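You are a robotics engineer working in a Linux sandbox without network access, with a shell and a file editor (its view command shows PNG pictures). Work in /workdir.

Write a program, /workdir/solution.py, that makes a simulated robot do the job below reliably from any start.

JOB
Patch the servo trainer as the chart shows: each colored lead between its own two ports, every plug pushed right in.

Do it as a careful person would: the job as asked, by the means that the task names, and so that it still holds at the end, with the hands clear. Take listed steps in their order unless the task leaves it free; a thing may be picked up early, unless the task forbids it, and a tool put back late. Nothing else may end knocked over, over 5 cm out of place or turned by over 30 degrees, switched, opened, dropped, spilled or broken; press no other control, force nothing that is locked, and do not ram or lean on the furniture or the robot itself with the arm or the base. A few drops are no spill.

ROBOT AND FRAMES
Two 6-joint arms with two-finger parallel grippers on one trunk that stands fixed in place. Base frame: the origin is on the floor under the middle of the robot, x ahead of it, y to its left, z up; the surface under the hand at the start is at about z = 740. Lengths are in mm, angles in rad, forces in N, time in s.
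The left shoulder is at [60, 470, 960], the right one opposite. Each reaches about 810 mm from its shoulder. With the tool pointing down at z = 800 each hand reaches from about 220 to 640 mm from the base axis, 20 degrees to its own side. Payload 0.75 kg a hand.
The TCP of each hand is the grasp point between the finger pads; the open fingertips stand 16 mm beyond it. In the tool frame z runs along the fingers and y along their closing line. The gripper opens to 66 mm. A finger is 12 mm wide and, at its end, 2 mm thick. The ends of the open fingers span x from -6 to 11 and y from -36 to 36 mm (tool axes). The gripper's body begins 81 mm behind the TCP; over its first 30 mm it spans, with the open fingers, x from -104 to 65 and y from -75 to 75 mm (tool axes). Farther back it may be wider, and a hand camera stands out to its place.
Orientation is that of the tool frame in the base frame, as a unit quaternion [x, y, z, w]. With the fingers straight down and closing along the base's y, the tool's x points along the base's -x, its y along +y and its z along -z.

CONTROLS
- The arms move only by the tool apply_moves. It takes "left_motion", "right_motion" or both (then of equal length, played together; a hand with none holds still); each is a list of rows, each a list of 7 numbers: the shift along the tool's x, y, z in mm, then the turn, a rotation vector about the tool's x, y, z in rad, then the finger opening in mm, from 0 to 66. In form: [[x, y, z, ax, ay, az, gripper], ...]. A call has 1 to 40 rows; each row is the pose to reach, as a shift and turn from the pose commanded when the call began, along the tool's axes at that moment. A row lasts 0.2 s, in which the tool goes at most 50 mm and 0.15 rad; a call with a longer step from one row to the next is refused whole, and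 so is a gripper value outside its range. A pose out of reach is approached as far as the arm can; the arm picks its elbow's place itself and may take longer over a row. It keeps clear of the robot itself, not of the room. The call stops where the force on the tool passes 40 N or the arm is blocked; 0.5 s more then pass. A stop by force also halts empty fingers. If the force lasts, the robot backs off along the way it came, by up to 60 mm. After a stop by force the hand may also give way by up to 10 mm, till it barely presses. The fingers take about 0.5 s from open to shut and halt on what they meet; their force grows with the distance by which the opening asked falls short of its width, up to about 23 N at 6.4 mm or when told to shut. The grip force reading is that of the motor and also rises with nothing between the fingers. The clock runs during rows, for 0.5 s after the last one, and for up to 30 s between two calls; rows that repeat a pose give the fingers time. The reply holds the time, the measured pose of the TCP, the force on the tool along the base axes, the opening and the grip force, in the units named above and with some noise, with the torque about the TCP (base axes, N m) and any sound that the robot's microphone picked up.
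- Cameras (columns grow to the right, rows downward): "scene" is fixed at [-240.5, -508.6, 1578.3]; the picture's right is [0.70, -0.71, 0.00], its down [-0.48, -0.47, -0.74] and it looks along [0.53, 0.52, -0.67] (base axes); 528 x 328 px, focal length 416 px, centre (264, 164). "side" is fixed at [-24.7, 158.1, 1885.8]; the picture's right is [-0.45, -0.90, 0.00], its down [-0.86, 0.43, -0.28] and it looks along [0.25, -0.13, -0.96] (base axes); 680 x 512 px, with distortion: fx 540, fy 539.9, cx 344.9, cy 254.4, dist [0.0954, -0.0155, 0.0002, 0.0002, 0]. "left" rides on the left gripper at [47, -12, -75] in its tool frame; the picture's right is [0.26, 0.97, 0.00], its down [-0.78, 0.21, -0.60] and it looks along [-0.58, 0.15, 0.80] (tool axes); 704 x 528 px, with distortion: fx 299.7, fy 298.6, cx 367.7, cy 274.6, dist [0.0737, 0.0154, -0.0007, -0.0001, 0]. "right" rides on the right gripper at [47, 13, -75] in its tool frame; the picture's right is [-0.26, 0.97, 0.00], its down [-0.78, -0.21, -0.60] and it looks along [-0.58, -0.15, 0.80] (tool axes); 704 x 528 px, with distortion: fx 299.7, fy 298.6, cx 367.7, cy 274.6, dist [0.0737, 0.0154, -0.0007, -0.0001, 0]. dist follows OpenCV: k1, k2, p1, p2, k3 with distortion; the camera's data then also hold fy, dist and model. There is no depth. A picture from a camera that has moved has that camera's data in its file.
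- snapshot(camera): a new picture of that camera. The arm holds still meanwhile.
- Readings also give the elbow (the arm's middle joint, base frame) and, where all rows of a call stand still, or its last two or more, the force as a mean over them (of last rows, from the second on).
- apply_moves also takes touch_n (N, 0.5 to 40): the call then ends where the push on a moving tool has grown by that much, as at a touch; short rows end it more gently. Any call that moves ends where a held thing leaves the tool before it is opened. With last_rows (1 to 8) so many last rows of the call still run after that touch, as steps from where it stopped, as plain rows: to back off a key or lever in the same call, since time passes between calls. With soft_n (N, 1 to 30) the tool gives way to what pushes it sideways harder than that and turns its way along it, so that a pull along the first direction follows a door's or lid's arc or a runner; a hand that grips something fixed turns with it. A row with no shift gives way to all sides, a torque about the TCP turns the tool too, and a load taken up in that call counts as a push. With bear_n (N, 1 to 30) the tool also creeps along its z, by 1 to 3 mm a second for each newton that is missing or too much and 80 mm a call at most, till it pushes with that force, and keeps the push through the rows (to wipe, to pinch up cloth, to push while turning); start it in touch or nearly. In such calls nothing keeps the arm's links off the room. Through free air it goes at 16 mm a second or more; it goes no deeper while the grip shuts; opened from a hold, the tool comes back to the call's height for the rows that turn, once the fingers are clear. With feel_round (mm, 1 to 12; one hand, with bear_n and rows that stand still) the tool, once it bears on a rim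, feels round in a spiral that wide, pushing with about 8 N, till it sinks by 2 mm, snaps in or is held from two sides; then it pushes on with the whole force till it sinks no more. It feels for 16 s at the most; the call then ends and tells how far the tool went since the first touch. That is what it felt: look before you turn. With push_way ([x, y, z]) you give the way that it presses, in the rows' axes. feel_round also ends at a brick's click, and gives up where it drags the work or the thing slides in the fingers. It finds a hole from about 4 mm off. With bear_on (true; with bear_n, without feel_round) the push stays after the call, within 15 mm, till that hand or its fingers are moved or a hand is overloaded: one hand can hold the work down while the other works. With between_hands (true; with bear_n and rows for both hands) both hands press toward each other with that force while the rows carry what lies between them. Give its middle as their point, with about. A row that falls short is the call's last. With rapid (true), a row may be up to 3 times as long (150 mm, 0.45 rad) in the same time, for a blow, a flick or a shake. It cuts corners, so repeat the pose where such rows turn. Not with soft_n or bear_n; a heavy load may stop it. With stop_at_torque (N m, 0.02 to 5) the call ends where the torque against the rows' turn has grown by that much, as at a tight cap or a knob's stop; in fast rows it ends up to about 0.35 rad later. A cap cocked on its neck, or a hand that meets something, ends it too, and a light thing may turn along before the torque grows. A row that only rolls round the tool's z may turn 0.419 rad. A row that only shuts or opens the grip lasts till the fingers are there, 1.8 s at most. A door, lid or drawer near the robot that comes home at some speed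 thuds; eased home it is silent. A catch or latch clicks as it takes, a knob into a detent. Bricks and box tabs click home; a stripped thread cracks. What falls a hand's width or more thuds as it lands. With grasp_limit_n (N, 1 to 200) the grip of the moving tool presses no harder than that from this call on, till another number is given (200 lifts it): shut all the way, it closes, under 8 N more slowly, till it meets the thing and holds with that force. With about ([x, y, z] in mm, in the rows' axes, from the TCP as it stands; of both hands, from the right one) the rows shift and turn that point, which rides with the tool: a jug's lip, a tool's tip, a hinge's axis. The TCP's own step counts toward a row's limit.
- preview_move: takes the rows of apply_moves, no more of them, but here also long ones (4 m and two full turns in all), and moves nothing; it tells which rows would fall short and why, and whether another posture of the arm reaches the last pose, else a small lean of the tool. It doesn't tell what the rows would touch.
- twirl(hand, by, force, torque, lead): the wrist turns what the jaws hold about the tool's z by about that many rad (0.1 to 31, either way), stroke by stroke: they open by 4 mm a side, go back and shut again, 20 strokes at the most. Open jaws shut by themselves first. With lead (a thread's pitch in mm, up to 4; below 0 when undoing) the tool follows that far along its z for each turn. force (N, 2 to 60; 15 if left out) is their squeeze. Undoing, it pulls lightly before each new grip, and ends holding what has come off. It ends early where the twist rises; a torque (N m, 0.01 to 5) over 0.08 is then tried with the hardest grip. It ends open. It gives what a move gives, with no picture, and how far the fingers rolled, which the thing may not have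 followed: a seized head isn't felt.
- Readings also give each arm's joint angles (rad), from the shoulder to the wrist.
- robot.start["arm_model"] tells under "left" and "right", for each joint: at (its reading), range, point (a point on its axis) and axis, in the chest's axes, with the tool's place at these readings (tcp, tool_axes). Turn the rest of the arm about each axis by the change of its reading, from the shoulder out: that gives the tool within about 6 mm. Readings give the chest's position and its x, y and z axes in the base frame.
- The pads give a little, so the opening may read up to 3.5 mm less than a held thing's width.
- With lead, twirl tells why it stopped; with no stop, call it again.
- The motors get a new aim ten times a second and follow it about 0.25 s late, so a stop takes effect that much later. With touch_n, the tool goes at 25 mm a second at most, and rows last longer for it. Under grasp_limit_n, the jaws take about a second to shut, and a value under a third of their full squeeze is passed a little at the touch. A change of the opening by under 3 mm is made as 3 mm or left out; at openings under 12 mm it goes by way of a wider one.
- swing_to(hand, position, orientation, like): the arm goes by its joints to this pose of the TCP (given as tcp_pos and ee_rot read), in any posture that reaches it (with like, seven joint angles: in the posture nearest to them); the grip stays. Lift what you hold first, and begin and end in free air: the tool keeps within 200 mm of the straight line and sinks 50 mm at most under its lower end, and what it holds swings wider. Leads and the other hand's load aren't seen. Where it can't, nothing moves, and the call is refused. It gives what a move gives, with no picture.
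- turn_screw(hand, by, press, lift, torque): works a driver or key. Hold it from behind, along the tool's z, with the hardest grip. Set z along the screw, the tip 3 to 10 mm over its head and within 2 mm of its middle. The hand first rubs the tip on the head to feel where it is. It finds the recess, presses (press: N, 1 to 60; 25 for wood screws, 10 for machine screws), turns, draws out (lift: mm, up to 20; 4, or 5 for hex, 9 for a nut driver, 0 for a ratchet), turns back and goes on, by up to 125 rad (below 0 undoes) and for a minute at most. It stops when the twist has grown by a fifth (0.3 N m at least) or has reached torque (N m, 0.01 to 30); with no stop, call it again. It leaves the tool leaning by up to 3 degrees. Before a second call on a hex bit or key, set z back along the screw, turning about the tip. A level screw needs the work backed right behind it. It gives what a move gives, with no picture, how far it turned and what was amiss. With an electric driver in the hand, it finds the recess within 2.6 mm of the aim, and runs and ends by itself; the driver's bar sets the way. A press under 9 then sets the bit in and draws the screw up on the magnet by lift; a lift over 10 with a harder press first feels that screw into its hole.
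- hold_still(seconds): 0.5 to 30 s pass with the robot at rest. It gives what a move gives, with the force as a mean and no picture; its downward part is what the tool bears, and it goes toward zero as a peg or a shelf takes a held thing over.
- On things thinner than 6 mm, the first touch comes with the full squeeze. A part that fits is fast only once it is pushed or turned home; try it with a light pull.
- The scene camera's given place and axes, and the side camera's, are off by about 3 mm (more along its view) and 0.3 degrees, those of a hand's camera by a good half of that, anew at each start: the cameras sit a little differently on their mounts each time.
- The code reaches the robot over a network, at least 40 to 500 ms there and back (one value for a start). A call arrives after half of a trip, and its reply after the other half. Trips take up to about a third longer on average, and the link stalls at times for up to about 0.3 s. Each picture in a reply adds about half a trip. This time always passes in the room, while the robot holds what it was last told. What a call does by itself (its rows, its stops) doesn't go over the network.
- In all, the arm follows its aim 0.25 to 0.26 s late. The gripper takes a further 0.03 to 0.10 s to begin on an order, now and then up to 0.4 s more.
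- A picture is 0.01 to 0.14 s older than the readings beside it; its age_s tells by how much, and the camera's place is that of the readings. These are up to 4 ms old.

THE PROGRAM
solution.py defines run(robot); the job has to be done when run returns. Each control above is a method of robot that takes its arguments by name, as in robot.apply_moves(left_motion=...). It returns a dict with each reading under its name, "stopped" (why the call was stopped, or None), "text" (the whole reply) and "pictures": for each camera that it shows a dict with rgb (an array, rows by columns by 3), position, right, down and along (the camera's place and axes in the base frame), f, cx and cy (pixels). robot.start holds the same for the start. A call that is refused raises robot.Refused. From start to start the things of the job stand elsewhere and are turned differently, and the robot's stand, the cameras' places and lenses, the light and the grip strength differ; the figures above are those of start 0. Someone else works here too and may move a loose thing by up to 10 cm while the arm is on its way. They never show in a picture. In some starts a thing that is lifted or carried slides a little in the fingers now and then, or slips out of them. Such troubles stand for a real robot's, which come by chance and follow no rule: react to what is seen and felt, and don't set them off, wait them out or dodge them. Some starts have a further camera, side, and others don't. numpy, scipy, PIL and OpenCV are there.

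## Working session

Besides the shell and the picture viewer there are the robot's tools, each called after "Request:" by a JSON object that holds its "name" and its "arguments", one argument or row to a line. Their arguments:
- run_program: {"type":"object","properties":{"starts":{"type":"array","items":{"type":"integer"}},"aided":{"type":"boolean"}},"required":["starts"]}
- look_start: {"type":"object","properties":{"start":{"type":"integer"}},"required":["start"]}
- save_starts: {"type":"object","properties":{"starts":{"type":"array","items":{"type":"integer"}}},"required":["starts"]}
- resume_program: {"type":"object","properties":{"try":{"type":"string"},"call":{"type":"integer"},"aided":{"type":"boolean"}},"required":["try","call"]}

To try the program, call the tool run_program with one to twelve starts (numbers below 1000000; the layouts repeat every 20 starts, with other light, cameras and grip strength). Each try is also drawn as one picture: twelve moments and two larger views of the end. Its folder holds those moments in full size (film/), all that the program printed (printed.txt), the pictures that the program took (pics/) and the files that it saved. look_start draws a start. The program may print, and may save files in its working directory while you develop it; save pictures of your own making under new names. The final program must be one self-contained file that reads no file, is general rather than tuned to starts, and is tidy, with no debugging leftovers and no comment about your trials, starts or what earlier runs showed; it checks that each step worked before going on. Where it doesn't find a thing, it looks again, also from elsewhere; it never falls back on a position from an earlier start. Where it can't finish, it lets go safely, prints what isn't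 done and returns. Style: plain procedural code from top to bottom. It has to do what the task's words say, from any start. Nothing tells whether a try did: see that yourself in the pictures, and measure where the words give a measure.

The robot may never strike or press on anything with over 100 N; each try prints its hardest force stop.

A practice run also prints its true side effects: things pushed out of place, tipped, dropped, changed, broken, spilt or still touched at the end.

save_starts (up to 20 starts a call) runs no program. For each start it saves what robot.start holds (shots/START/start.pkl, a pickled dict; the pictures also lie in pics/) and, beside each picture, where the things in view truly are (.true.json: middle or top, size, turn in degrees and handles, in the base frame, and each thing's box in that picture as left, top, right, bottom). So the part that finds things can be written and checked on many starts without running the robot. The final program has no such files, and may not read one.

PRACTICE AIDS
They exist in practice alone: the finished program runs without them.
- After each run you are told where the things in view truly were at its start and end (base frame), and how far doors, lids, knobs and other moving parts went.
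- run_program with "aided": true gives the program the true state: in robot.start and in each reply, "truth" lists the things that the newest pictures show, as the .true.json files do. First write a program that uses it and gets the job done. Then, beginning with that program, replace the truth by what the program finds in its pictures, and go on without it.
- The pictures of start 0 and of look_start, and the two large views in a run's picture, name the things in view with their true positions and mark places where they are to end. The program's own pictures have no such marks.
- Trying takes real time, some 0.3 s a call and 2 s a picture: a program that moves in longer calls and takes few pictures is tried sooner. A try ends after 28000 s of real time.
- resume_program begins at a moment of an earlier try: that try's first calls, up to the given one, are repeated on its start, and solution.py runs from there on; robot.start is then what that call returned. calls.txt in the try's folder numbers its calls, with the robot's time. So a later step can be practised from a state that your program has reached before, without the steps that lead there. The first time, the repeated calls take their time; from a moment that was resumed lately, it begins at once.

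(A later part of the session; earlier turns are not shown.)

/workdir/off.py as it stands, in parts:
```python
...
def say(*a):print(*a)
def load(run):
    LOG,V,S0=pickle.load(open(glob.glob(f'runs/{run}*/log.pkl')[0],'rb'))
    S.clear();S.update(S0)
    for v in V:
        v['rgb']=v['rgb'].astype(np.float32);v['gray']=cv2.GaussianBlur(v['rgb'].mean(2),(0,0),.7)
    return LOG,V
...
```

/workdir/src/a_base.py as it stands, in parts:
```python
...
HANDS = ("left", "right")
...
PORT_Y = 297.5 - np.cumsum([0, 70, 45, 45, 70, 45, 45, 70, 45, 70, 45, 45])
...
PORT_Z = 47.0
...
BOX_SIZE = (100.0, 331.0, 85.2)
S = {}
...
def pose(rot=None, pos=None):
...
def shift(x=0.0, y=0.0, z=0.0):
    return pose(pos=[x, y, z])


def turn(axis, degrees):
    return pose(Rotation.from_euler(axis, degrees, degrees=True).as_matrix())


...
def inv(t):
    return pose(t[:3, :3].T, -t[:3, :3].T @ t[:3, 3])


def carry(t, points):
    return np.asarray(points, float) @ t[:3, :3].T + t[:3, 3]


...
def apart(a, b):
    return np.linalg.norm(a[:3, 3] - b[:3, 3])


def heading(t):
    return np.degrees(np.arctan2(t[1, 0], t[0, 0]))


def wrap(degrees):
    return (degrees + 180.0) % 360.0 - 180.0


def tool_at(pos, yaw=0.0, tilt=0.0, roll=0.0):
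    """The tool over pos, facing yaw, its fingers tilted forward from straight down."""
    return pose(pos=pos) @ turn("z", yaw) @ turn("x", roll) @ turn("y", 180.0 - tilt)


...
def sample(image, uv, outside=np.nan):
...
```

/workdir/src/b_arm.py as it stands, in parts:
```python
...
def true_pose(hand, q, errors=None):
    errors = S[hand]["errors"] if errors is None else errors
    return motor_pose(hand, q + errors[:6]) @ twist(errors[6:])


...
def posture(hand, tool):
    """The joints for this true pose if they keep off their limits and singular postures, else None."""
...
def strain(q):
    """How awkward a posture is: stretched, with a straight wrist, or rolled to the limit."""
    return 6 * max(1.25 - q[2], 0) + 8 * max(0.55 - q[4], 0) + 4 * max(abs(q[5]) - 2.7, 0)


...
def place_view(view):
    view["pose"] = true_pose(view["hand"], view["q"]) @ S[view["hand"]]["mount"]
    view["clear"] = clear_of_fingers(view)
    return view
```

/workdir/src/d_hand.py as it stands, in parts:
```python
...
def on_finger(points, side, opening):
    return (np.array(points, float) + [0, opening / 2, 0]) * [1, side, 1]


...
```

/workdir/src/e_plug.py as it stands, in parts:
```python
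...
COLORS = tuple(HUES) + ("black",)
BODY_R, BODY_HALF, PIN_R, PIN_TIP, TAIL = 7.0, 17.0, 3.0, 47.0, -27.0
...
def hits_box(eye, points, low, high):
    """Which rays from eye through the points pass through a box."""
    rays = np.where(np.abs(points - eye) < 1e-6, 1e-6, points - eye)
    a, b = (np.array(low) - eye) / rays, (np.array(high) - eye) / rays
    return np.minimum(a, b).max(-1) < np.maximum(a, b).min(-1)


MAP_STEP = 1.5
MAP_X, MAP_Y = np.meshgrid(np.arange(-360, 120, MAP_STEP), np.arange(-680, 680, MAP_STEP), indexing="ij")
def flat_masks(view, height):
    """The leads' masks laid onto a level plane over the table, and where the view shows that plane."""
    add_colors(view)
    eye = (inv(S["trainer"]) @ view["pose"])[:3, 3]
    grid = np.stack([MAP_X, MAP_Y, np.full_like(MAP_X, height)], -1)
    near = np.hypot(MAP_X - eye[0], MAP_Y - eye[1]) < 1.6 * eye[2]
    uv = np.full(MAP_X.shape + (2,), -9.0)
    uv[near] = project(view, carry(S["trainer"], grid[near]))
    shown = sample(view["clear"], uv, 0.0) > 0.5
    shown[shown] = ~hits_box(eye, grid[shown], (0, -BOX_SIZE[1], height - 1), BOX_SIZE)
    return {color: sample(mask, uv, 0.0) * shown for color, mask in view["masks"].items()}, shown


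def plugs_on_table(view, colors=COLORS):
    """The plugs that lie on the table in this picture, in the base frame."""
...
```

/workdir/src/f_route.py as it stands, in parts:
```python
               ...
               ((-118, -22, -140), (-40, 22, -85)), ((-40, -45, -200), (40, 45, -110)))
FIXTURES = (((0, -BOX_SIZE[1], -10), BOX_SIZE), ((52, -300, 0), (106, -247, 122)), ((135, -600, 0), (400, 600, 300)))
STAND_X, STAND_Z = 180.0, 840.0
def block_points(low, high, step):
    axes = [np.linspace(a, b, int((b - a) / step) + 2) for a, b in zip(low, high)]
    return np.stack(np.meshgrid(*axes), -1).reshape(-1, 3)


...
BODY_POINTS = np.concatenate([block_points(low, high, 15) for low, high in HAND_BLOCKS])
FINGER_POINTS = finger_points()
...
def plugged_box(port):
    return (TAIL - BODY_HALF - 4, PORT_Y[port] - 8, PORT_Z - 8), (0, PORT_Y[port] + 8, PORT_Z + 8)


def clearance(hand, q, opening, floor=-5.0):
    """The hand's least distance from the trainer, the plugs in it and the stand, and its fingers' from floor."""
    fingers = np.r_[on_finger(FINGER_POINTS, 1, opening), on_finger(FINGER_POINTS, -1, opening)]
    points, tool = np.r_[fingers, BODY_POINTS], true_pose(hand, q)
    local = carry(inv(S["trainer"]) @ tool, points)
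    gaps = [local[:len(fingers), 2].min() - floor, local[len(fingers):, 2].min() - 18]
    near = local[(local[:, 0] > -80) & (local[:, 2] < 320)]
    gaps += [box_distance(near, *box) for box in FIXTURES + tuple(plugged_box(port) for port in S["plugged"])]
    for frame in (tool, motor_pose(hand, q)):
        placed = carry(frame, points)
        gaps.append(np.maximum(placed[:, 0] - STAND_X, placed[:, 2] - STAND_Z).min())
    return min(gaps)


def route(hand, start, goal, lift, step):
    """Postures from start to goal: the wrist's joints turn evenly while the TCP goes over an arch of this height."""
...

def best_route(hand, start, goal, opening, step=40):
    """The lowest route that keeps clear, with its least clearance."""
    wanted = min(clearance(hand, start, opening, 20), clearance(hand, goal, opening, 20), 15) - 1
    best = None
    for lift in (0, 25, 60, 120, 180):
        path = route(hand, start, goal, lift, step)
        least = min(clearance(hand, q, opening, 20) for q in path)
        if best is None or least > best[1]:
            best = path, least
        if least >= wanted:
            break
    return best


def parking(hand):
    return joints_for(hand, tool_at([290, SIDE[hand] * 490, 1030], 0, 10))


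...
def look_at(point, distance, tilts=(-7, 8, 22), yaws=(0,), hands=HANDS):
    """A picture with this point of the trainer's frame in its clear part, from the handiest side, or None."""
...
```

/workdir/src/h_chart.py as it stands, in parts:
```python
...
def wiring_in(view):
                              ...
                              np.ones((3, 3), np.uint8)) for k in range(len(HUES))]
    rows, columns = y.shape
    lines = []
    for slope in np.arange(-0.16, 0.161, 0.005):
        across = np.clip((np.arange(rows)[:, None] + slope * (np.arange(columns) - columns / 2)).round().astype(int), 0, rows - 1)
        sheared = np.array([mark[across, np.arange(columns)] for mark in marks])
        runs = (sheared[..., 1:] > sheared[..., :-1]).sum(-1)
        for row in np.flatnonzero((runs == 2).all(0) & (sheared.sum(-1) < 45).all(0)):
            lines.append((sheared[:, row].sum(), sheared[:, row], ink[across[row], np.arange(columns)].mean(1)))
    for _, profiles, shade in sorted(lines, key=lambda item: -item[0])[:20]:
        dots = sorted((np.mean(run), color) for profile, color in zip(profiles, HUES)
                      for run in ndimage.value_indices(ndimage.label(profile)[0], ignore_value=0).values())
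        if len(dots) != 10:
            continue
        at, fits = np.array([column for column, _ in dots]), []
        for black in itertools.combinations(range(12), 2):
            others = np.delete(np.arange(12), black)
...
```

```bash
cd /workdir; sed -i 's/lines.append((sheared\[:, row\].sum(), /lines.append((int(sheared[:, row].sum()), /' src/h_chart.py; ls runs/010_start3 runs/009_start3; sed -n '/^def run/,$p' old/x3.py; cut -c1-190 runs/010_start3/log.txt | head -50
```

```text
runs/009_start3:
calls.txt
film
film.png
log.pkl
log.txt
pics
printed.txt
solution.py

runs/010_start3:
calls.txt
film
film.png
log.pkl
log.txt
pics
printed.txt
solution.py
def run(robot):
    try:
        resume(robot,'005_start3');h='left';S['held'][1,3]=0;S['trainer'][2,3]+=3
        port=S['trainer']@shift(0,PORT_Y[0],PORT_Z)
        def rep(d):
            P=inv(port)@hand_pose(h)@S['held'];r=LOG[-1][2]
            say(d,'tip',carry(P,[47,0,0]),'F',S[h]['force'],'open',S[h]['opening'],extra(r));return carry(P,[47,0,0])[0]
        def at(d,y=0,z=0,p=0):return joints_for(h,port@shift(d,y,z)@turn('y',p)@shift(-47,0,0)@inv(S['held']))
        for y,z,p in ((2,0,0),(3.5,0,0),(-3,0,0),(0,2,0),(0,3,0),(0,4.5,0),(0,-1.5,0),(0,-3,0),(0,0,8)):
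            follow(h,[at(-14,y,z,p)]);follow(h,[at(d,y,z,p) for d in (-11,-8,-5,-2)],rest=1);rep((y,z,p))
            follow(h,[at(d,y,z,p) for d in (0,2,4,6)],rest=2);rep('in');look(h)
            follow(h,[at(d,y,z,p) for d in (0,-5)])
        follow(h,[at(-14,3,3)]);follow(h,[at(d,3,3) for d in (-11,-8,-5,-2)],rest=1);rep('feel')
        way=(S[h]['aim'][:3,:3].T@port[:3,0]).tolist()
        take_readings(S['robot'].apply_moves(left_motion=[[0,0,0,0,0,0,0]]*5,bear_n=12,feel_round=6,push_way=way));rep('felt');look(h)
        for hh,pos,yaw in (('right',[0,-100,756],90),('right',[0,-350,756],-90)):
          for x,roll in ((250,0),(230,0),(215,0),(215,15),(198,15),(198,25),(198,35),(188,35)):
            T=tool_at([x,pos[1],pos[2]],yaw,0,0)@np.eye(4);T=tool_at([x,pos[1],pos[2]],yaw,20,roll*np.sign(yaw));q=joints_for(hh,T);A=motor_pose(hh,q)
            rows=[untwist(inv(S[hh]['aim'])@t).tolist()+[24] for t in (shift(60,0,150)@A,shift(0,0,60)@A,A)]
            r=S['robot'].preview_move(**{hh+'_motion':rows});say(pos,x,roll,T[:3,2],q,r['text'][:300].replace('\n',' '))
    finally: dump()
[61 78s] (2, 0, 0) tip [-2.6  1.9 -1. ] F [-7.5  4.9  1. ] open 12.9 []
[62 80s] in tip [ 4.4  0.  -0.3] F [-5.8  2.2  3.6] open 12.9 []
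[66 84s] (3.5, 0, 0) tip [-3.5  3.2 -0.6] F [-7.6  4.5  2.2] open 12.9 []
[67 85s] in tip [ 1.1  3.1 -2.4] F [-15.    5.7   5.8] open 12.9 []
[71 89s] (-3, 0, 0) tip [-3.6 -3.2 -0.3] F [-7.3  3.7  1.5] open 12.9 []
[72 91s] in tip [ 1.  -3.6 -3. ] F [-16.1   6.4   5.1] open 12.9 []
[76 94s] (0, 2, 0) tip [-3.1  0.1  0.9] F [-7.6  5.7  1.7] open 12.9 []
[77 96s] in tip [ 3.4  0.  -1. ] F [-9.   4.5  0.5] open 12.9 []
[81 100s] (0, 3, 0) tip [-2.8 -0.1  1.7] F [-8.   5.1  1.8] open 12.9 []
[82 101s] in tip [ 2.4 -0.2 -0.4] F [-9.6  4.8  2.4] open 12.9 []
[86 105s] (0, 4.5, 0) tip [-3.3  0.1  3.7] F [-8.7  3.6  2.4] open 12.9 []
[87 107s] in tip [ 1.9 -0.4  0.1] F [-11.2   4.6   1.3] open 12.9 []
[91 110s] (0, -1.5, 0) tip [-3.2  0.2 -2.6] F [-8.5  4.5  2.1] open 12.9 []
[92 112s] in tip [ 2.6  0.2 -3.5] F [-13.6   5.9   4.8] open 12.9 []
[96 116s] (0, -3, 0) tip [-3.5  0.1 -3.9] F [-6.9  4.7  2.3] open 12.9 []
[97 117s] in tip [ 1.9 -0.6 -4.9] F [-13.9   6.7   6. ] open 12.9 []
[101 121s] (0, 0, 8) tip [-2.5 -0.3 -0.7] F [-7.1  4.9  1.8] open 12.9 []
[102 122s] in tip [ 3.2 -0.6 -3.6] F [-10.1   4.3   0.8] open 12.9 []
[106 126s] feel tip [-3.   3.7  2.2] F [-8.3  3.8  2.1] open 12.9 []
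[107 144s] felt tip [ 9.  -2.4  2.3] F [-17.2   5.1   4.9] open 13.1 ['the left tool went since the first touch: [8.2, -6.3, 4.6]']
[109 144s] [0, -100, 756] 250 0 [ 0.   0.3 -0.9] [ 1.   0.5  2.1  0.7  0.3 -1.2] every row is in reach
[110 144s] STOP None ["right hand would fall short: row 3 (row 3: the arm would meet the robot's body; short by 20.0 mm and 0.0 rad; no clear posture reaches the last pose from here; it does
[110 144s] [0, -100, 756] 230 0 [ 0.   0.3 -0.9] [ 1.   0.5  2.1  0.7  0.3 -1.1] right hand would fall short: row 3 (row 3: the arm would meet the robot's body; short by 20.0 mm and 0.0 rad;
[111 144s] STOP None ["right hand would fall short: row 2, 3 (row 2: the arm would meet the robot's body; short by 8.0 mm and 0.0 rad; no clear posture reaches the last pose from here; it do
[111 144s] [0, -100, 756] 215 0 [ 0.   0.3 -0.9] [ 1.1  0.5  2.2  0.7  0.3 -1.1] right hand would fall short: row 2, 3 (row 2: the arm would meet the robot's body; short by 8.0 mm and 0.0 ra
[112 144s] STOP None ["right hand would fall short: row 3 (row 3: the arm would meet the robot's body; short by 46.0 mm and 0.0 rad; no clear posture reaches the last pose from here; it does
[112 144s] [0, -100, 756] 215 15 [-0.2  0.3 -0.9] [ 0.9  0.5  2.1  0.9  0.5 -1.3] right hand would fall short: row 3 (row 3: the arm would meet the robot's body; short by 46.0 mm and 0.0 rad
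[113 144s] STOP None ["right hand would fall short: row 2, 3 (row 2: the arm would meet the robot's body; short by 18.0 mm and 0.0 rad; no clear posture reaches the last pose from here)"]
[113 144s] [0, -100, 756] 198 15 [-0.2  0.3 -0.9] [ 1.   0.5  2.1  0.9  0.5 -1.3] right hand would fall short: row 2, 3 (row 2: the arm would meet the robot's body; short by 18.0 mm and 0.0 
[114 144s] STOP None ["right hand would fall short: row 2, 3 (row 2: the arm would meet the robot's body; short by 16.0 mm and 0.0 rad; no clear posture reaches the last pose from here)"]
[114 144s] [0, -100, 756] 198 25 [-0.4  0.3 -0.9] [ 0.9  0.6  2.   1.   0.7 -1.3] right hand would fall short: row 2, 3 (row 2: the arm would meet the robot's body; short by 16.0 mm and 0.0 
[115 144s] STOP None ["right hand would fall short: row 2, 3 (row 2: the arm would meet the robot's body; short by 15.0 mm and 0.0 rad; no clear posture reaches the last pose from here)"]
[115 144s] [0, -100, 756] 198 35 [-0.5  0.3 -0.8] [ 0.9  0.6  1.9  1.   0.9 -1.3] right hand would fall short: row 2, 3 (row 2: the arm would meet the robot's body; short by 15.0 mm and 0.0 
[116 144s] STOP None ["right hand would fall short: row 2, 3 (row 2: the arm would meet the robot's body; short by 23.0 mm and 0.0 rad; no clear posture reaches the last pose from here)"]
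[116 144s] [0, -100, 756] 188 35 [-0.5  0.3 -0.8] [ 0.9  0.6  2.   1.   0.9 -1.4] right hand would fall short: row 2, 3 (row 2: the arm would meet the robot's body; short by 23.0 mm and 0.0 
[117 144s] STOP None ["right hand would fall short: row 3 (row 3: the arm would meet the robot's body; short by 16.0 mm and 0.0 rad; no clear posture reaches the last pose from here; it does
[117 144s] [0, -350, 756] 250 0 [ 0.  -0.3 -0.9] [ 0.8  0.3  2.4 -0.3  0.6  2.7] right hand would fall short: row 3 (row 3: the arm would meet the robot's body; short by 16.0 mm and 0.0 rad;
[118 144s] STOP None ["right hand would fall short: row 2, 3 (row 2: the arm would meet the robot's body; short by 8.0 mm and 0.0 rad; no clear posture reaches the last pose from here; it do
[118 144s] [0, -350, 756] 230 0 [ 0.  -0.3 -0.9] [ 0.8  0.3  2.5 -0.3  0.6  2.7] right hand would fall short: row 2, 3 (row 2: the arm would meet the robot's body; short by 8.0 mm and 0.0 ra
[119 144s] STOP None ["right hand would fall short: row 2, 3 (row 2: the arm would meet the robot's body; short by 23.0 mm and 0.0 rad; no clear posture reaches the last pose from here)"]
[119 144s] [0, -350, 756] 215 0 [ 0.  -0.3 -0.9] [ 0.9  0.3  2.5 -0.3  0.6  2.7] right hand would fall short: row 2, 3 (row 2: the arm would meet the robot's body; short by 23.0 mm and 0.0 r
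[120 144s] STOP None ["right hand would fall short: row 2, 3 (row 2: the arm would meet the robot's body; short by 16.0 mm and 0.0 rad; no clear posture reaches the last pose from here)"]
[120 144s] [0, -350, 756] 215 15 [-0.2 -0.3 -0.9] [ 0.7  0.4  2.4 -0.1  0.8  2.3] right hand would fall short: row 2, 3 (row 2: the arm would meet the robot's body; short by 16.0 mm and 0.0 
[121 144s] STOP None ["right hand would fall short: row 2, 3 (row 2: the arm would meet the robot's body; short by 36.0 mm and 0.0 rad; no clear posture reaches the last pose from here)"]
[121 144s] [0, -350, 756] 198 15 [-0.2 -0.3 -0.9] [ 0.8  0.4  2.4 -0.   0.8  2.3] right hand would fall short: row 2, 3 (row 2: the arm would meet the robot's body; short by 36.0 mm and 0.0 
[122 144s] STOP None ["right hand would fall short: row 2, 3 (row 2: the arm would meet the robot's body; short by 27.0 mm and 0.0 rad; no clear posture reaches the last pose from here)"]
[122 144s] [0, -350, 756] 198 25 [-0.4 -0.3 -0.9] [0.7 0.4 2.4 0.1 0.9 2.2] right hand would fall short: row 2, 3 (row 2: the arm would meet the robot's body; short by 27.0 mm and 0.0 rad; n
[123 144s] STOP None ["right hand would fall short: row 2, 3 (row 2: the arm would meet the robot's body; short by 19.0 mm and 0.0 rad; no clear posture reaches the last pose from here)"]
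[123 144s] [0, -350, 756] 198 35 [-0.5 -0.3 -0.8] [0.6 0.5 2.3 0.1 1.  2. ] right hand would fall short: row 2, 3 (row 2: the arm would meet the robot's body; short by 19.0 mm and 0.0 rad; n
[124 144s] STOP None ["right hand would fall short: row 2, 3 (row 2: the arm would meet the robot's body; short by 19.0 mm and 0.0 rad; no clear posture reaches the last pose from here)"]
```

```bash
cd /workdir; for r in 006 007 009; do echo "== $r"; sed -n '/^def run/,$p' runs/${r}_start3/solution.py | cut -c1-220; cut -c1-130 runs/${r}_start3/log.txt | head -32; done
```

```text
== 006
def run(robot):
    try:
        resume(robot,'005_start3');h='left';S['held'][1,3]=0
        port=S['trainer']@shift(0,PORT_Y[0],PORT_Z)
        def rep(d):
            P=inv(port)@hand_pose(h)@S['held'];r=LOG[-1][2]
            say(d,'tip',carry(P,[47,0,0]),'ang',np.degrees(untwist(P)[3:]),'F',S[h]['force'],r[h+'_moment'],'open',S[h]['opening'],extra(r))
        for d in (-9,-5,-2,1,4,8,12,16,20,24,27,30,33,36,39):
            T=port@shift(-47+d,0,0)@inv(S['held'])
            follow(h,[joints_for(h,T)],rest=2);rep(d)
            if d in(-2,4,16,30,39):look(h)
            if S[h]['lost']:break
        look('right')
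        play(h,[S[h]['aim']]*4,[26]*4);rep(0);look(h)
        go(h,shift(-30,0,50)@hand_pose(h),step=10,rest=1);look(h);look('right')
    finally: dump()
[60 77s] -9 tip [-9.6  0.3 -0.1] ang [-0.  -0.1 -0.1] F [ 6.4 -5.  -5.7] [0.07, -0.01, 0.0] open 12.9 []
[61 78s] -5 tip [-5.9  0.4 -1.3] ang [0.3 0.2 0. ] F [-7.5  4.1  1.9] [0.1, 0.02, -0.02] open 12.9 []
[62 80s] -2 tip [-2.1 -1.1 -0.7] ang [-0.1  0.1  0.1] F [-7.9  4.1  2.2] [-0.14, -0.15, -0.09] open 12.9 []
[64 81s] 1 tip [ 0.7  0.3 -1.3] ang [0.2 0.2 0. ] F [-7.8  4.8  1.1] [-0.16, -0.16, -0.12] open 12.9 []
[65 82s] 4 tip [ 3.2 -0.6 -0.7] ang [-0.2  0.3  0. ] F [-11.2   6.    3.7] [-0.08, -0.2, -0.02] open 12.9 []
[67 83s] 8 tip [ 7.6 -0.3 -0.8] ang [ 0.3  0.  -0.3] F [-8.3  4.4  2.3] [-0.2, -0.15, -0.11] open 12.9 []
[68 85s] 12 tip [10.3 -0.5 -0.7] ang [-0.1  0.2  0. ] F [-9.3  3.9  3.6] [0.06, -0.04, -0.04] open 12.9 []
[69 86s] 16 tip [12.9 -0.2 -1.7] ang [0.1 0.4 0.1] F [-12.3   5.3   5.1] [-0.18, -0.17, -0.08] open 12.9 []
[71 87s] 20 tip [17.4 -0.5 -1.4] ang [0.1 0.5 0.1] F [-10.7   5.3   3.2] [-0.17, -0.19, -0.07] open 12.9 []
[72 88s] 24 tip [19.1 -0.5 -2. ] ang [0.  0.5 0.3] F [-20.5   8.5   9.2] [-0.11, -0.15, -0.04] open 12.9 []
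[73 90s] 27 tip [19.5 -0.4 -2.5] ang [0.1 0.8 0.3] F [-26.8  11.   12.2] [-0.06, -0.02, -0.05] open 12.9 []
[74 91s] 30 tip [20.1 -0.4 -3.5] ang [0.2 1.2 0.3] F [-29.1  11.4  13.7] [-0.07, 0.03, -0.03] open 12.9 []
[76 92s] 33 tip [23.1 -0.6 -5.2] ang [ 0.4  1.3 -0. ] F [-28.9  10.6  12.5] [-0.08, 0.05, -0.08] open 12.9 []
[77 93s] 36 tip [24.9 -0.4 -6.1] ang [ 0.5  1.5 -0. ] F [-30.4  10.5  11.9] [-0.07, 0.0, -0.06] open 12.9 []
[78 94s] 39 tip [27.9  0.  -7.3] ang [0.6 1.5 0.2] F [-26.9   9.8  10.8] [-0.05, 0.2, 0.13] open 12.9 []
[81 96s] 0 tip [38.2  0.2 -1.5] ang [ 0.3 -0.2 -0.2] F [-10.4   4.1   3.9] [0.1, 0.02, -0.04] open 26.0 []
[83 98s] left [474.5 260.5 851.2] err [ 0.2  0.7 -0.9] [-3.  2. -0.  7. -1. -5.] F [ 9.2 -4.8 -4.9] open 25.8
== 007
def run(robot):
    try:
        resume(robot,'005_start3');h='left';S['held'][1,3]=0;S['held'][2,3]+=.7
        port=S['trainer']@shift(0,PORT_Y[0],PORT_Z)
        def rep(d):
            P=inv(port)@hand_pose(h)@S['held'];r=LOG[-1][2]
            say(d,'tip',carry(P,[47,0,0]),'ang',np.degrees(untwist(P)[3:]),'F',S[h]['force'],r[h+'_moment'],'open',S[h]['opening'],((motor_joints(h,S[h]['aim'])-S[h]['q'])*1000).round(),extra(r));return carry(P,[47,0,0])
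        def at(d):return joints_for(h,port@shift(-47+d,0,0)@inv(S['held']))
        for d in (-9,-5,-2,4,10,16):
            follow(h,[at(d)],rest=1);x=rep(d)
        for F in (4,8,12,16,20,24,28):
            q=at(max(x,16));T=true_pose(h,q);f=port[:3,0]*F;arm=carry(T@S['held'],[0,0,0])-T[:3,3]
            off=jacobian(h,q).T@np.r_[f,np.cross(arm,f)]/STIFF
            aim=motor_pose(h,q+drag(h,q,np.sign(at(25)-at(20)))+off)
            ok=play(h,[aim]*3,[0]*3);x=rep(F);look(h)
            if not ok:break
        follow(h,[S[h]['q']],rest=1);rep(0)
        play(h,[S[h]['aim']]*4,[26]*4);rep(0);look(h)
        go(h,shift(-30,0,50)@hand_pose(h),step=10,rest=1);look(h);look('right')
    finally: dump()
[60 77s] -9 tip [-9.6  0.5 -0.6] ang [ 0.1 -0.1 -0.2] F [ 7.6 -5.9 -4.4] [0.17, 0.09, 0.06] open 12.9 [ -1. -39.  -1.   2.  -0.   
[61 78s] -5 tip [-5.8  0.2 -1. ] ang [-0.1  0.4  0.2] F [-7.5  5.   1. ] [-0.14, -0.15, -0.13] open 12.9 [  0.  -4. -11.  -9.   2.
[62 79s] -2 tip [-2.4  0.1 -1. ] ang [ 0.1  0.4 -0.4] F [-7.5  5.3  2.3] [-0.21, -0.16, -0.14] open 12.9 [  2.  -4. -10. -20.   3.
[63 80s] 4 tip [ 3.2  0.3 -1.2] ang [-0.  0. -0.] F [-8.8  4.5  1.9] [-0.19, -0.13, -0.13] open 12.9 [ -1.  -4. -15.  -0.   9.  -1
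[64 81s] 10 tip [ 8.9 -0.2 -0.8] ang [-0.   0.1 -0.1] F [-7.8  3.8  2. ] [-0.17, -0.16, -0.13] open 12.9 [ -2.  -3. -15.   5.   7.
[65 82s] 16 tip [12.7 -0.5 -1.3] ang [-0.   0.3  0.3] F [-12.8   5.6   4.8] [-0.1, -0.22, -0.01] open 12.9 [ -6.  -1. -17.   2.   
[66 83s] 4 tip [15.3 -0.6 -1.1] ang [ 0.   0.5 -0.1] F [-11.4   4.8   2.3] [-0.14, -0.13, -0.1] open 12.9 [ -6.  -8. -12. -16.  -4
[68 84s] 8 tip [16.6 -0.2 -0.9] ang [ 0.2  0.2 -0. ] F [-10.5   4.3   0.5] [-0.19, 0.07, -0.04] open 12.9 [-12. -13. -13.  -7.  -7
[70 86s] 12 tip [17.8 -0.1 -0.7] ang [ 0.3  0.1 -0.1] F [-14.5   2.9  -1.1] [-0.1, 0.07, -0.16] open 12.9 [-16. -16. -18.  -9.  -8
[72 87s] 16 tip [18.4  0.  -0.7] ang [ 0.3  0.2 -0.1] F [-23.    6.    1.1] [-0.11, -0.08, -0.18] open 12.9 [-21. -17. -23. -17. -
[74 88s] 20 tip [18.7  0.  -0.8] ang [ 0.2  0.3 -0.3] F [-26.4   3.6   1.3] [0.07, 0.14, -0.06] open 12.9 [-25. -18. -29. -29. -12
[76 90s] 24 tip [19.3  0.7 -0.6] ang [0.2 0.2 0.1] F [-27.    2.5  -0.3] [-0.06, 0.34, 0.09] open 12.9 [-31. -21. -33. -24. -15.  
[78 91s] 28 tip [21.   0.5 -0.4] ang [ 0.4 -0.  -0.1] F [-28.7   0.9   1.7] [0.39, 0.45, 0.08] open 12.9 [-37. -25. -36. -19. -16.
[80 92s] 0 tip [20.7 -0.2 -1.2] ang [ 0.3  0.3 -0.3] F [-6.1  2.7  3. ] [-0.16, -0.3, -0.1] open 12.9 [-1. -6. -7. -8.  2. 10.] []
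[81 94s] 0 tip [21.1  1.5 -1.4] ang [0.5 0.3 0.1] F [-6.8  5.5  3. ] [-0.24, -0.13, -0.03] open 25.8 [-0. -7. -6.  1. -4. -3.] []
[83 96s] left [457.1 261.5 852.4] err [-0.5  0.6 -0.9] [-2.  0.  2.  6. -2. -5.] F [ 8.5 -5.2 -4.8] open 25.8
== 009
def run(robot):
    try:
        resume(robot,'007_start3');h='left'
        port=S['trainer']@shift(0,PORT_Y[0],PORT_Z)
        def rep(d):
            P=inv(port)@hand_pose(h)@S['held'];r=LOG[-1][2]
            say(d,'tip',carry(P,[47,0,0]),'ang',np.degrees(untwist(P)[3:]),'F',S[h]['force'],r[h+'_moment'],'open',S[h]['opening'],((motor_joints(h,S[h]['aim'])-S[h]['q'])*1000).round(),extra(r));return carry(P,[47,0,0])
        def at(d):return joints_for(h,port@shift(-47+d,0,0)@inv(S['held']))
        go('right',tool_at([400,70,850],70,35),rest=1)
        go(h,true_pose(h,at(-14))@shift(0,0,-25),step=10)
        go(h,true_pose(h,at(-14)),step=5,rest=1);look(h)
        play(h,[S[h]['aim']]*6,[8]*6);rep(0);look(h)
        for d in (-11,-8,-5):
            follow(h,[at(d)],rest=1);x=rep(d)
        look('right')
        for F in (10,20,26,30,34,38):
            q=at(x);T=true_pose(h,q);f=port[:3,0]*F;arm=carry(T@S['held'],[0,0,0])-T[:3,3]
            off=jacobian(h,q).T@np.r_[f,np.cross(arm,f)]/STIFF
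            aim=motor_pose(h,q+drag(h,q,np.sign(at(25)-at(20)))+off)
            ok=play(h,[aim]*4,[8]*4);x=rep(F);look(h)
            if not ok:break
        look('right')
        swing(h,at(-14)) if S[h]['lost'] else follow(h,[at(-14)],rest=1)
        play(h,[S[h]['aim']]*4,[26]*4);rep(0);look(h)
        go(h,shift(-30,0,50)@hand_pose(h),step=10,rest=1);look(h);look('right')
    finally: dump()
[86 98s] right [400.  70. 850.] err [ 1.3 -2.3 -2.7] [-3.  3.  1. -8.  4.  2.] F [ -8.  -11.4   0.3] open 66.0
[87 99s] left [442.2 259.8 826.2] err [-0.5  0.4 -0.3] [ 0.  0. -0.  1.  3.  2.] F [ 2.1 -0.8  3.1] open 25.8
[88 101s] left [452.3 259.9 803.3] err [-0.8 -0.1 -0.9] [  5.   3.   1. -18.   5.  21.] F [-6.3  4.5  4.2] open 25.8
[90 103s] 0 tip [-14.1  -0.7  -1.2] ang [0.2 0.  0.2] F [-6.1  3.9  2. ] [0.1, 0.04, 0.02] open 7.6 [-5. -8. -7.  3. -8. -8.] []
[92 104s] -11 tip [-12.1  -0.2  -1.5] ang [ 0.1  0.3 -0. ] F [-7.1  4.6  3.1] [0.15, 0.04, 0.02] open 7.6 [ -2.  -5. -10.  -4.  -6
[93 105s] -8 tip [-9.4 -0.7 -2. ] ang [-0.1  0.3  0.1] F [-8.6  5.1  2.5] [-0.09, -0.09, -0.07] open 7.8 [ -3.  -6. -11.  -4.  -4.
[94 106s] -5 tip [-7.9  0.3 -2.5] ang [ 0.5  0.3 -0.1] F [-8.7  5.3  2.6] [-0.24, -0.05, -0.08] open 8.1 [ -6.  -5. -15.   4.  -1.
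[96 108s] 10 tip [-6.2  1.  -1.9] ang [0.3 0.3 0.2] F [-10.9   2.4   0.5] [0.03, 0.09, -0.02] open 8.3 [-11. -18. -11. -13. -10.  
[98 109s] 20 tip [-5.6  0.9 -1.1] ang [0.2 0.2 0.1] F [-23.8   3.9   2.2] [-0.02, 0.29, 0.05] open 8.3 [-26. -19. -29. -18. -11.  
[100 111s] 26 tip [-4.7  0.9 -0.9] ang [0.3 0.2 0.2] F [-29.8   3.8   1.4] [-0.1, 0.38, 0.11] open 8.3 [-34. -24. -34. -23. -16.  
[102 112s] 30 tip [-2.8  0.6 -0.7] ang [0.2 0.1 0.1] F [-31.7   3.5  -3.1] [-0.06, 0.29, -0.09] open 8.3 [-38. -27. -36. -28. -16.
[104 114s] 34 tip [-0.6  1.  -0.5] ang [ 0.3 -0.   0. ] F [-33.4   3.7  -0.6] [0.25, 0.72, 0.3] open 8.3 [-44. -29. -42. -26. -18.
[106 115s] 38 tip [ 2.7  0.8 -0.8] ang [ 0.5  0.  -0.1] F [-32.8   0.7  -3.6] [0.35, 0.67, 0.1] open 8.3 [-48. -35. -41. -31. -22.
[109 117s] STOP stopped in row 3 (left hand): the held thing left the tool; the commanded pose is now the measured one ["left join
[110 119s] 0 tip [-12.8   2.3   0.2] ang [ 0.2 -0.1  0.2] F [-0.8  1.9 -0.4] [-0.21, -0.06, -0.04] open 25.5 [ 0. -0.  1. -3. -4. 
[112 121s] left [423.3 261.9 853.6] err [ 2.9 -1.   7.8] [ -6. -16.  -5.  15.  -1. -14.] F [ 7.6 -5.2 -4.9] open 25.5
```

```bash
cd /workdir; python3 - <<'EOF'
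p='/workdir/src/e_plug.py';s=open(p).read()
s=s.replace('''    shown[shown] = ~hits_box(eye, grid[shown], (0, -BOX_SIZE[1], height - 1), BOX_SIZE)
''','''    for box in [((0, -BOX_SIZE[1], height - 1), BOX_SIZE)] + [plugged_box(port) for port in S["plugged"]]:
        shown[shown] = ~hits_box(eye, grid[shown], *box)
''')
open(p,'w').write(s)
p='/workdir/src/f_route.py';s=open(p).read()
s=s.replace('''    points, tool = np.r_[fingers, BODY_POINTS], true_pose(hand, q)
''','''    if held is not None:
        fingers = np.r_[fingers, carry(held, [(x, 0, 0) for x in (TAIL, 0, BODY_HALF, 32, PIN_TIP + 3)])]
    points, tool = np.r_[fingers, BODY_POINTS], true_pose(hand, q)
''').replace("def clearance(hand, q, opening, floor=-5.0):","def clearance(hand, q, opening, floor=-5.0, held=None):")
old=s[s.index("def best_route"):s.index("def parking")]
s=s.replace(old,'''def best_route(hand, start, goal, opening, step=40, held=None):
    """The lowest route that keeps clear, with its least clearance."""
    def room(q):
        return clearance(hand, q, opening, 20, held)

    wanted, best = min(room(start), room(goal), 15) - 1, None
    for lift in (0, 25, 60) if held is not None else (0, 25, 60, 120, 180):
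        path = route(hand, start, goal, lift, step)
        least = min(room(q) for q in path)
        if best is None or least > best[1] + 1:
            best = path, least
        if least >= wanted:
            break
    return best


''')
s=s.replace("(135, -600, 0), (400, 600, 300))","(135, -600, 0), (400, 600, 300))")
s=s.replace("FIXTURES = (((0, -BOX_SIZE[1], -10), BOX_SIZE), ","FIXTURES = (((0, -BOX_SIZE[1], -10), BOX_SIZE), ((35, -358, -10), (65, 358, 12)),\n            ")
open(p,'w').write(s)
EOF
cat > src/i_plan.py <<'EOF'


# ---------------------------------------------------------------- what lies where

def local(t):
    return inv(S["trainer"]) @ t


def free_ports(color):
    return [port for port in S["wiring"][color] if port not in S["plugged"]]


def lying(color):
    return [plug for plug in S["lying"] if plug["color"] == color]


def cord_length(color):
    return np.ptp(PORT_Y[list(S["wiring"][color])]) + 180


def note_table(view):
    """Bring the map of the cords and the list of loose plugs up to date with a picture."""
    if view is None:
        return
    flats, shown = flat_masks(view, 4.0)
    for color in COLORS:
        S["cords"][color][shown] = flats[color][shown]
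    found = plugs_on_table(view, [color for color in COLORS if free_ports(color)])
    for plug in S["lying"]:
        outline = carry(local(plug["pose"]), block_points((-20, -9, 0), (20, 9, 0), 8))
        again = [new for new in found if new["color"] == plug["color"] and apart(new["pose"], plug["pose"]) < 25]
        for new in again:
            if new["sure"] < min(0.5, plug["sure"]):
                new["pose"] = new["pose"] @ turn("z", 180 * (new["pose"][:3, 0] @ plug["pose"][:3, 0] < 0))
                new["sure"] = plug["sure"]
        if not again and on_map(shown.astype(np.float32), outline).min() < 0.5:
            found.append({**plug, "view": None})
    found = [{"view": view, **plug} for plug in found]
    found.sort(key=lambda plug: -(plug["share"] + min(plug["sure"], 0.5) + 0.3 * (plug["view"] is view)))
    S["lying"] = [plug for color in COLORS
                  for plug in [plug for plug in found if plug["color"] == color][:len(free_ports(color))]]


def forget(plug):
    S["lying"] = [other for other in S["lying"] if other is not plug]


def on_map(layer, points):
    return sample(layer, (points[..., 1::-1] - [MAP_Y[0, 0], MAP_X[0, 0]]) / MAP_STEP, 0.0)


def litter(color, points):
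    """The share of these points of the trainer's frame on which other leads lie."""
    return np.max([on_map(S["cords"][other], points) for other in COLORS if other != color], axis=0).mean(-1)


def missing():
    return [color for color in COLORS if len(lying(color)) < len(free_ports(color))]


def search_table(near, everywhere=False):
    """Look over the table, the nearest places first, till every loose plug is known."""
    rounds = (([(x, y) for x in (-230, -70) for y in (-400, -150, 150, 400)], 400, (-7, 8, 22)),
              ([(x, y) for x in (-30, -150, -260) for y in (-480, -280, -60, 60, 280, 480)], 300, (22, 8, -7)))
    for spots, distance, tilts in rounds:
        while spots and (everywhere or missing()):
            near = min(spots, key=lambda spot: np.hypot(spot[0] - near[0], spot[1] - near[1]))
            spots.remove(near)
            note_table(look_at((*near, 0), distance, tilts))
        everywhere = False
    say("search done; missing", missing())  #D


# ---------------------------------------------------------------- planning

OPEN, HOVER, GATE_DEPTH, GATE_RISE, DETOUR = 22.0, 45.0, -85.0, 25.0, 10.0


def all_grasps():
    """Ways to take a lying plug, as the tool's pose in its frame, with the lowest fingertip just over the table."""
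    grasps = []
    for (station, a), (tilt, b), roll, flip in itertools.product(
            ((-3, 0), (4, 1), (-9, 1.5), (32, 7)), ((25, 0), (15, 1), (35, 2), (5, 3)), (0, 10, -10, 20, -20, 28, -28), (0, 180)):
        t, r = np.radians(tilt), np.radians(abs(roll))
        bite = (BODY_R - 0.5 - 5 * np.sin(t) * np.cos(r) - 10.5 * np.sin(r)) / (np.cos(t) * np.cos(r))
        if bite > 0.9:
            grasps.append({"tool": tool_at([station, 0, 0], flip, tilt, roll) @ shift(-2, 0, bite - 16), "station": station,
                           "name": (station, tilt, roll, flip), "cost": a + b + 1.5 * (abs(roll) / 10) ** 1.7,
                           "direct": not flip and station < BODY_HALF and abs(roll) <= 10})
    return grasps


GRASPS = all_grasps()


def levelled(plug):
    return pose(pos=plug[:3, 3]) @ turn("z", heading(plug))


def pinched(held):
    """A plug's pose in the tool's frame once the fingers have squared it up, its z toward the wrist."""
    pitch = np.degrees(np.arctan2(-held[2, 0], held[0, 0]))
    return shift(held[0, 3], 0, held[2, 3]) @ turn("y", pitch) @ turn("x", 180 * (abs(pitch) < 90))


def port_pose(port, trainer=None):
    return (S["trainer"] if trainer is None else trainer) @ shift(0, PORT_Y[port], PORT_Z)


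def tool_for(socket, held, roll, depth, aside=0.0, above=0.0):
    """The tool's pose that puts the held plug's tip this deep into a port."""
    return socket @ shift(depth - PIN_TIP, aside, above) @ turn("x", roll) @ inv(held)


def way_in(hand, held, port):
    """The cost and the roll of the best way for this hand to bring the held plug into a port, or None."""
    options = []
    for roll in (0, 10, -10, 20, -20):
        gate = posture(hand, tool_for(port_pose(port), held, roll, GATE_DEPTH, 0, GATE_RISE))
        deep = posture(hand, tool_for(port_pose(port), held, roll, 20))
        if gate is not None and deep is not None:
            options.append((max(strain(gate), strain(deep)) + abs(roll) / 10, roll, deep))
    for cost, roll, deep in sorted(options, key=lambda option: option[0]):
        if clearance(hand, deep, OPEN) > 2:
            return cost, roll
    return None


def best_grasp(color, plug, port, limit=np.inf):
    """The cheapest grasp of a lying plug; it is direct if the same grip can take the plug into the port."""
    plug, best, ways = levelled(plug), None, {}
    crowding = {station: 25 * litter(color, carry(local(plug), block_points((station - 8, -14, 0), (station + 8, 14, 0), 2)))
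                for station in {grasp["station"] for grasp in GRASPS}}
    ranked = [(grasp["cost"] + crowding[grasp["station"]] + 3 * S["tried"].count((color, grasp["name"])), grasp) for grasp in GRASPS]
    for base, grasp in sorted(ranked, key=lambda item: item[0]):
        for hand in HANDS if base + DETOUR * (not grasp["direct"]) < limit else ():
            tool = plug @ grasp["tool"]
            low = posture(hand, tool)
            high = None if low is None else posture(hand, shift(0, 0, HOVER) @ tool)
            if high is None:
                continue
            key = (hand,) + grasp["name"][:2]
            if grasp["direct"] and key not in ways:
                ways[key] = way_in(hand, pinched(inv(grasp["tool"])), port)
            way = grasp["direct"] and ways[key]
            cost = base + max(strain(low), strain(high)) + (min(way[0], DETOUR) if way else DETOUR)
            if cost < limit:
                gap = min(clearance(hand, low, OPEN), clearance(hand, high, OPEN))
                cost += max(4 - gap, 0)
                if gap > 1 and cost < limit:
                    best, limit = {"cost": cost, "hand": hand, "grasp": grasp, "tool": tool, "direct": bool(way)}, cost
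    return best


def spot_cost(color, spots):
    """How ill-suited these places of the trainer's frame are for a loose plug to lie."""
    spots = np.asarray(spots, float)
    around = spots[..., None, :2] + block_points((-24, -24, 0), (24, 24, 0), 4)[::2, :2]
    under_ports = np.clip(spots[..., 0] + 130, 0, None) * (np.abs(spots[..., 1]) < BOX_SIZE[1] + 40)
    by_stand = np.clip(STAND_X + 90 - S["trainer"][0, 3] - spots[..., 0], 0, None)
    return 20 * litter(color, around) + under_ports / 6 + by_stand / 15


def best_lane(plug, mate, port):
    """How far from the face to carry a plug so that its loose mate is dragged to a good place: cost, lane, place."""
    start, options = local(plug["pose"])[:2, 3], []
    for lane in (GATE_DEPTH - PIN_TIP, -180, -225):
        end, length = local(mate["pose"])[:2, 3], cord_length(plug["color"]) + 35
        for a, b in itertools.pairwise([start, (lane, PORT_Y[port]), (-30, PORT_Y[port])]):
            for point in np.linspace(a, b, 20):
                end = point + (end - point) * min(1, length / (np.linalg.norm(end - point) + 1e-6))
        dragged = np.linalg.norm(end - local(mate["pose"])[:2, 3]) > 15
        options.append((float(spot_cost(plug["color"], end)) * dragged - lane / 60 - 2, lane, end))
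    return min(options, key=lambda option: option[0])


def harm(plug, port):
    """What filling this port now does to loose plugs: it may shut them in, or pin down a cord that must move."""
    total = 0.0
    for other in S["lying"]:
        x, y = local(other["pose"])[:2, 3] - [0, PORT_Y[port]]
        if other is not plug and abs(y) < 55:
            total += 50 if x > -90 else 4 if x > -150 else 0
        if other["color"] != plug["color"] and all(y * (PORT_Y[own] - PORT_Y[port]) < 0 for own in S["wiring"][other["color"]]):
            beneath = block_points((-140, PORT_Y[port] - 10, 0), (-10, PORT_Y[port] + 10, 0), 2)
            total += 8 * (on_map(S["cords"][other["color"]], beneath).mean() > 0.015)
    return total


def next_job():
    """The loose plug to take next with its port; aside is set if it only has to be moved out of the way."""
    jobs = []
    for plug in S["lying"]:
        color, (x, y) = plug["color"], local(plug["pose"])[:2, 3]
        mate = next((other for other in lying(color) if other is not plug), None)
        for port in free_ports(color):
            job = {"plug": plug, "port": port, "lane": GATE_DEPTH - PIN_TIP, "mate": mate, "aside": False}
            cost = abs(y - PORT_Y[port]) / 150 - x / 60 + 4 * S["setbacks"].count(color) - 12 * (len(free_ports(color)) == 1)
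            if mate:
                drag_cost, job["lane"], job["end"] = best_lane(plug, mate, port)
                twin = sum(S["wiring"][color]) - port
                cost += drag_cost + 12 * ((job["end"][1] - PORT_Y[port]) * (PORT_Y[twin] - PORT_Y[port]) < 0)
            jobs.append((cost + harm(plug, port), job))
            if x > -90 and abs(y) < BOX_SIZE[1] + 25:
                jobs.append((cost + 40, {**job, "aside": True}))
    best, least = None, np.inf
    for cost, job in sorted(jobs, key=lambda item: item[0]):
        plan = best_grasp(job["plug"]["color"], job["plug"]["pose"], job["port"], least - cost) if cost < least else None
        if plan:
            best, least = {**job, **plan}, cost + plan["cost"]
    return best


def best_spot(hand, held, color, port, start):
    """The tool's pose for laying the held plug where it can be taken straight to its port, or at least nearer to that."""
    grid = np.array(list(itertools.product(range(-130, -260, -30), range(-440, 441, 40), range(-135, 181, 45))), float)
    start = local(start)
    costs = (spot_cost(color, grid) + np.hypot(*(grid[:, :2] - start[:2, 3]).T) / 100
             + np.abs(grid[:, 1] - PORT_Y[port]) / 150 + np.abs(wrap(grid[:, 2] - heading(start))) / 45)
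    tails = grid[:, :2] + TAIL * np.c_[np.cos(np.radians(grid[:, 2])), np.sin(np.radians(grid[:, 2]))]
    for anchor in set(S["wiring"][color]) & set(S["plugged"]):
        costs[np.hypot(tails[:, 0] + 60, tails[:, 1] - PORT_Y[anchor]) > cord_length(color) - 45] = np.inf
    fingers = np.r_[on_finger(FINGER_POINTS, 1, 17), on_finger(FINGER_POINTS, -1, 17)]
    best, least = None, np.inf
    for k in np.argsort(costs):
        spot = S["trainer"] @ shift(grid[k, 0], grid[k, 1], BODY_R + 1) @ turn("z", grid[k, 2])
        for roll in (0, 15, -15) if costs[k] < least else ():
            tool = spot @ turn("x", roll) @ inv(held)
            tool = shift(0, 0, max(1 - carry(local(tool), fingers)[:, 2].min(), 0)) @ tool
            low, high = posture(hand, tool), posture(hand, shift(0, 0, HOVER) @ tool)
            if low is not None and high is not None and clearance(hand, low, OPEN) > 3:
                cost = costs[k] + strain(low) + abs(roll) / 15
                onward = best_grasp(color, spot, port, min(least - cost, DETOUR))
                cost += onward["cost"] if onward else DETOUR + 5
                if cost < least:
                    best, least = tool, cost
                break
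    return best
EOF
cat > t27.py <<'EOF'
exec(open('off.py').read())
W={'red':(0,1),'orange':(2,11),'yellow':(3,4),'green':(5,10),'blue':(6,7),'black':(8,9)}
def desc(p):T=local(p);return f"({T[0,3]:.0f},{T[1,3]:.0f},{heading(T):.0f})"
for s in eval(sys.argv[1]):
    LOG,V=load(f'012_start{s}');S.update(wiring=W,lying=[],tried=[],setbacks=[],cords={c:np.zeros(MAP_X.shape,np.float32) for c in COLORS})
    for k in (14,15,16,17,19,20,22,23):note_table(place_view(V[k]))
    print(s,'missing',missing());t0=time.time()
    for it in range(24):
        j=next_job()
        if not j:break
        p=j['plug'];c=p['color'];o=f"  {c} {desc(p['pose'])}->{j['port']} {j['hand'][0]} {j['grasp']['name']} {j['cost']:.1f} harm {harm(p,j['port']):.0f}"
        if j['direct'] and not j['aside']:
            S['plugged'][j['port']]=c;forget(p);m=j['mate']
            if m and np.linalg.norm(j['end']-local(m['pose'])[:2,3])>15:
                d=j['end']-[-44,PORT_Y[j['port']]];m['pose']=S['trainer']@shift(*j['end'],7)@turn('z',np.degrees(np.arctan2(d[1],d[0])));o+=f" lane {j['lane']} mate {desc(m['pose'])}";S['cords'][c][:]=0
            if not free_ports(c):S['cords'][c][:]=0
        else:
            held=pinched(inv(j['grasp']['tool']));T=best_spot(j['hand'],held,c,j['port'],p['pose'])
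            if T is None:o+=' NO SPOT';S['setbacks'].append(c)
            else:p['pose']=levelled(T@held);o+=f" RELOC{' aside'*j['aside']} {desc(p['pose'])}"
        print(o)
    print('  left',len(S['lying']),round(time.time()-t0),'s')
EOF
python3 t27.py '(20,27,29,36)' 2>&1
```

```text
20 missing []
  blue (-182,-98,96)->6 r (-3, 25, 0, 0) 3.1 harm 0 lane -132.0 mate (-145,-283,-111)
  blue (-145,-283,-111)->7 r (-3, 25, 0, 0) 1.1 harm 0
  orange (-97,-368,-90)->11 r (-3, 25, 0, 0) 0.9 harm 16
  red (-255,163,-94)->1 l (-3, 5, -10, 0) 6.9 harm 8
  red (-235,446,86)->0 l (-3, 5, 10, 0) 4.7 harm 12
  green (-75,135,94)->5 l (-3, 25, -10, 0) 1.7 harm 0 lane -132.0 mate (-35,-353,-89)
  orange (-96,339,90)->2 l (-3, 25, 0, 0) 0.7 harm 0
  green (-35,-353,-89)->10 r (-3, 15, 10, 0) 2.7 harm 8
  yellow (-62,-187,88)->3 r (-3, 15, 10, 180) 12.8 harm 0 RELOC (-130,-120,-45)
  yellow (-130,-120,-45)->3 l (-3, 25, 0, 0) 0.0 harm 0 lane -180 mate (-128,-130,-107)
  yellow (-128,-130,-107)->4 l (-3, 25, 0, 0) 1.3 harm 0
  black (-200,133,-95)->9 l (-3, 25, 0, 180) 10.0 harm 0 RELOC (-160,-0,45)
  black (-160,-0,45)->9 r (-3, 25, 0, 0) 0.0 harm 0 lane -132.0 mate (-148,52,112)
  black (-148,52,112)->8 r (-3, 25, -10, 0) 2.8 harm 0
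  left 0 3 s
27 missing []
  green (-155,207,89)->5 l (-3, 25, 0, 0) 0.1 harm 0
  orange (-76,400,92)->2 l (-3, 25, 0, 0) 1.4 harm 0
  orange (-46,-306,-88)->11 r (-3, 15, 10, 0) 2.5 harm 8
  yellow (-72,-203,77)->3 r (-3, 25, 0, 0) 10.4 harm 0 RELOC (-190,-40,90)
  green (-154,-298,-90)->10 r (-3, 25, 0, 0) 1.1 harm 8
  yellow (-190,-40,90)->3 l (-3, 15, 0, 0) 1.6 harm 0 lane -132.0 mate (-153,-120,-113)
  yellow (-153,-120,-113)->4 l (-3, 25, 0, 0) 0.3 harm 0
  black (-195,108,-91)->9 l (-3, 25, -10, 0) 6.5 harm 0 lane -132.0 mate (-157,47,114)
  black (-157,47,114)->8 l (-3, 25, 10, 0) 4.0 harm 0
  red (-236,24,-83)->1 l (-3, 25, 20, 180) 14.9 harm 0 RELOC (-160,80,-135)
  red (-160,80,-135)->1 l (-3, 25, 0, 0) 2.0 harm 0
  blue (-244,-387,-85)->6 r (-3, 5, 10, 180) 14.7 harm 0 RELOC (-190,-200,-90)
  blue (-190,-200,-90)->6 l (-3, 25, 0, 0) 0.0 harm 0
  blue (-268,-101,94)->7 r (-3, 15, 20, 0) 16.6 harm 0 RELOC (-190,-80,90)
  blue (-190,-80,90)->7 r (-3, 25, 0, 0) 2.0 harm 0
  left 1 3 s
29 missing []
  blue (-176,-117,93)->6 r (-3, 25, 0, 0) 2.9 harm 0 lane -132.0 mate (-151,-281,-113)
  blue (-151,-281,-113)->7 r (-3, 25, 0, 0) 0.2 harm 0
  green (-100,232,114)->5 l (-3, 25, 0, 0) 1.5 harm 0 lane -132.0 mate (-20,-251,-85)
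  orange (-151,399,92)->2 l (-3, 25, 0, 0) 0.2 harm 8
  green (-20,-251,-85)->10 r (-3, 25, 20, 0) 17.2 harm 8 RELOC (-160,-240,-90)
  orange (-121,-309,-87)->11 r (-3, 25, 0, 0) 1.0 harm 8
  green (-160,-240,-90)->10 r (-3, 25, 0, 0) 0.6 harm 8
  red (-245,119,-88)->1 l (-3, 15, 0, 0) 2.3 harm 8
  yellow (-74,-453,-86)->4 r (-3, 35, 0, 0) 6.6 harm 0
  yellow (-82,-165,92)->3 r (-3, 15, 0, 0) 11.0 harm 8 RELOC (-220,40,45)
  yellow (-220,40,45)->3 l (-3, 25, 0, 0) 0.0 harm 8
  black (-190,113,-170)->9 l (-3, 25, 0, 0) 10.0 harm 0 RELOC (-250,-120,-90)
  black (-250,-120,-90)->9 r (-3, 25, 0, 0) 0.3 harm 0 lane -180 mate (-129,60,108)
  black (-129,60,108)->8 r (-3, 25, -10, 0) 2.7 harm 0
  red (-262,402,93)->0 l (-3, 25, 10, 0) 2.8 harm 0
  left 0 3 s
36 missing []
  red (-265,410,91)->0 l (-3, 25, 0, 0) 1.1 harm 0
  red (-258,128,-88)->1 l (-3, 25, -10, 0) 1.8 harm 0
  blue (-267,-318,-94)->7 r (-3, 25, -10, 0) 2.7 harm 0
  blue (-246,-35,86)->6 r (-3, 25, 10, 0) 3.7 harm 0
  orange (-150,-378,-90)->11 r (-3, 25, 0, 0) 1.0 harm 8
  black (-134,129,-80)->9 l (-3, 25, 0, 0) 11.2 harm 0 RELOC (-250,-80,-90)
  black (-250,-80,-90)->9 r (-3, 25, 0, 0) 0.9 harm 0 lane -132.0 mate (-184,33,120)
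  black (-184,33,120)->8 r (-3, 25, 0, 0) 0.7 harm 0
  green (-26,-362,-90)->10 r (4, 5, 10, 0) 5.8 harm 0 lane -132.0 mate (-16,128,86)
  green (-16,128,86)->5 l (-3, 5, -28, 0) 21.9 harm 0 RELOC (-190,120,90)
  orange (-151,330,89)->2 l (-3, 25, 0, 0) 0.0 harm 0
  green (-190,120,90)->5 l (-3, 25, 0, 0) 1.5 harm 0
  yellow (-198,-42,89)->3 l (-3, 5, -10, 0) 7.4 harm 0 lane -132.0 mate (-172,-109,-117)
  yellow (-172,-109,-117)->4 l (-3, 25, 10, 0) 3.7 harm 0
  left 0 2 s
```

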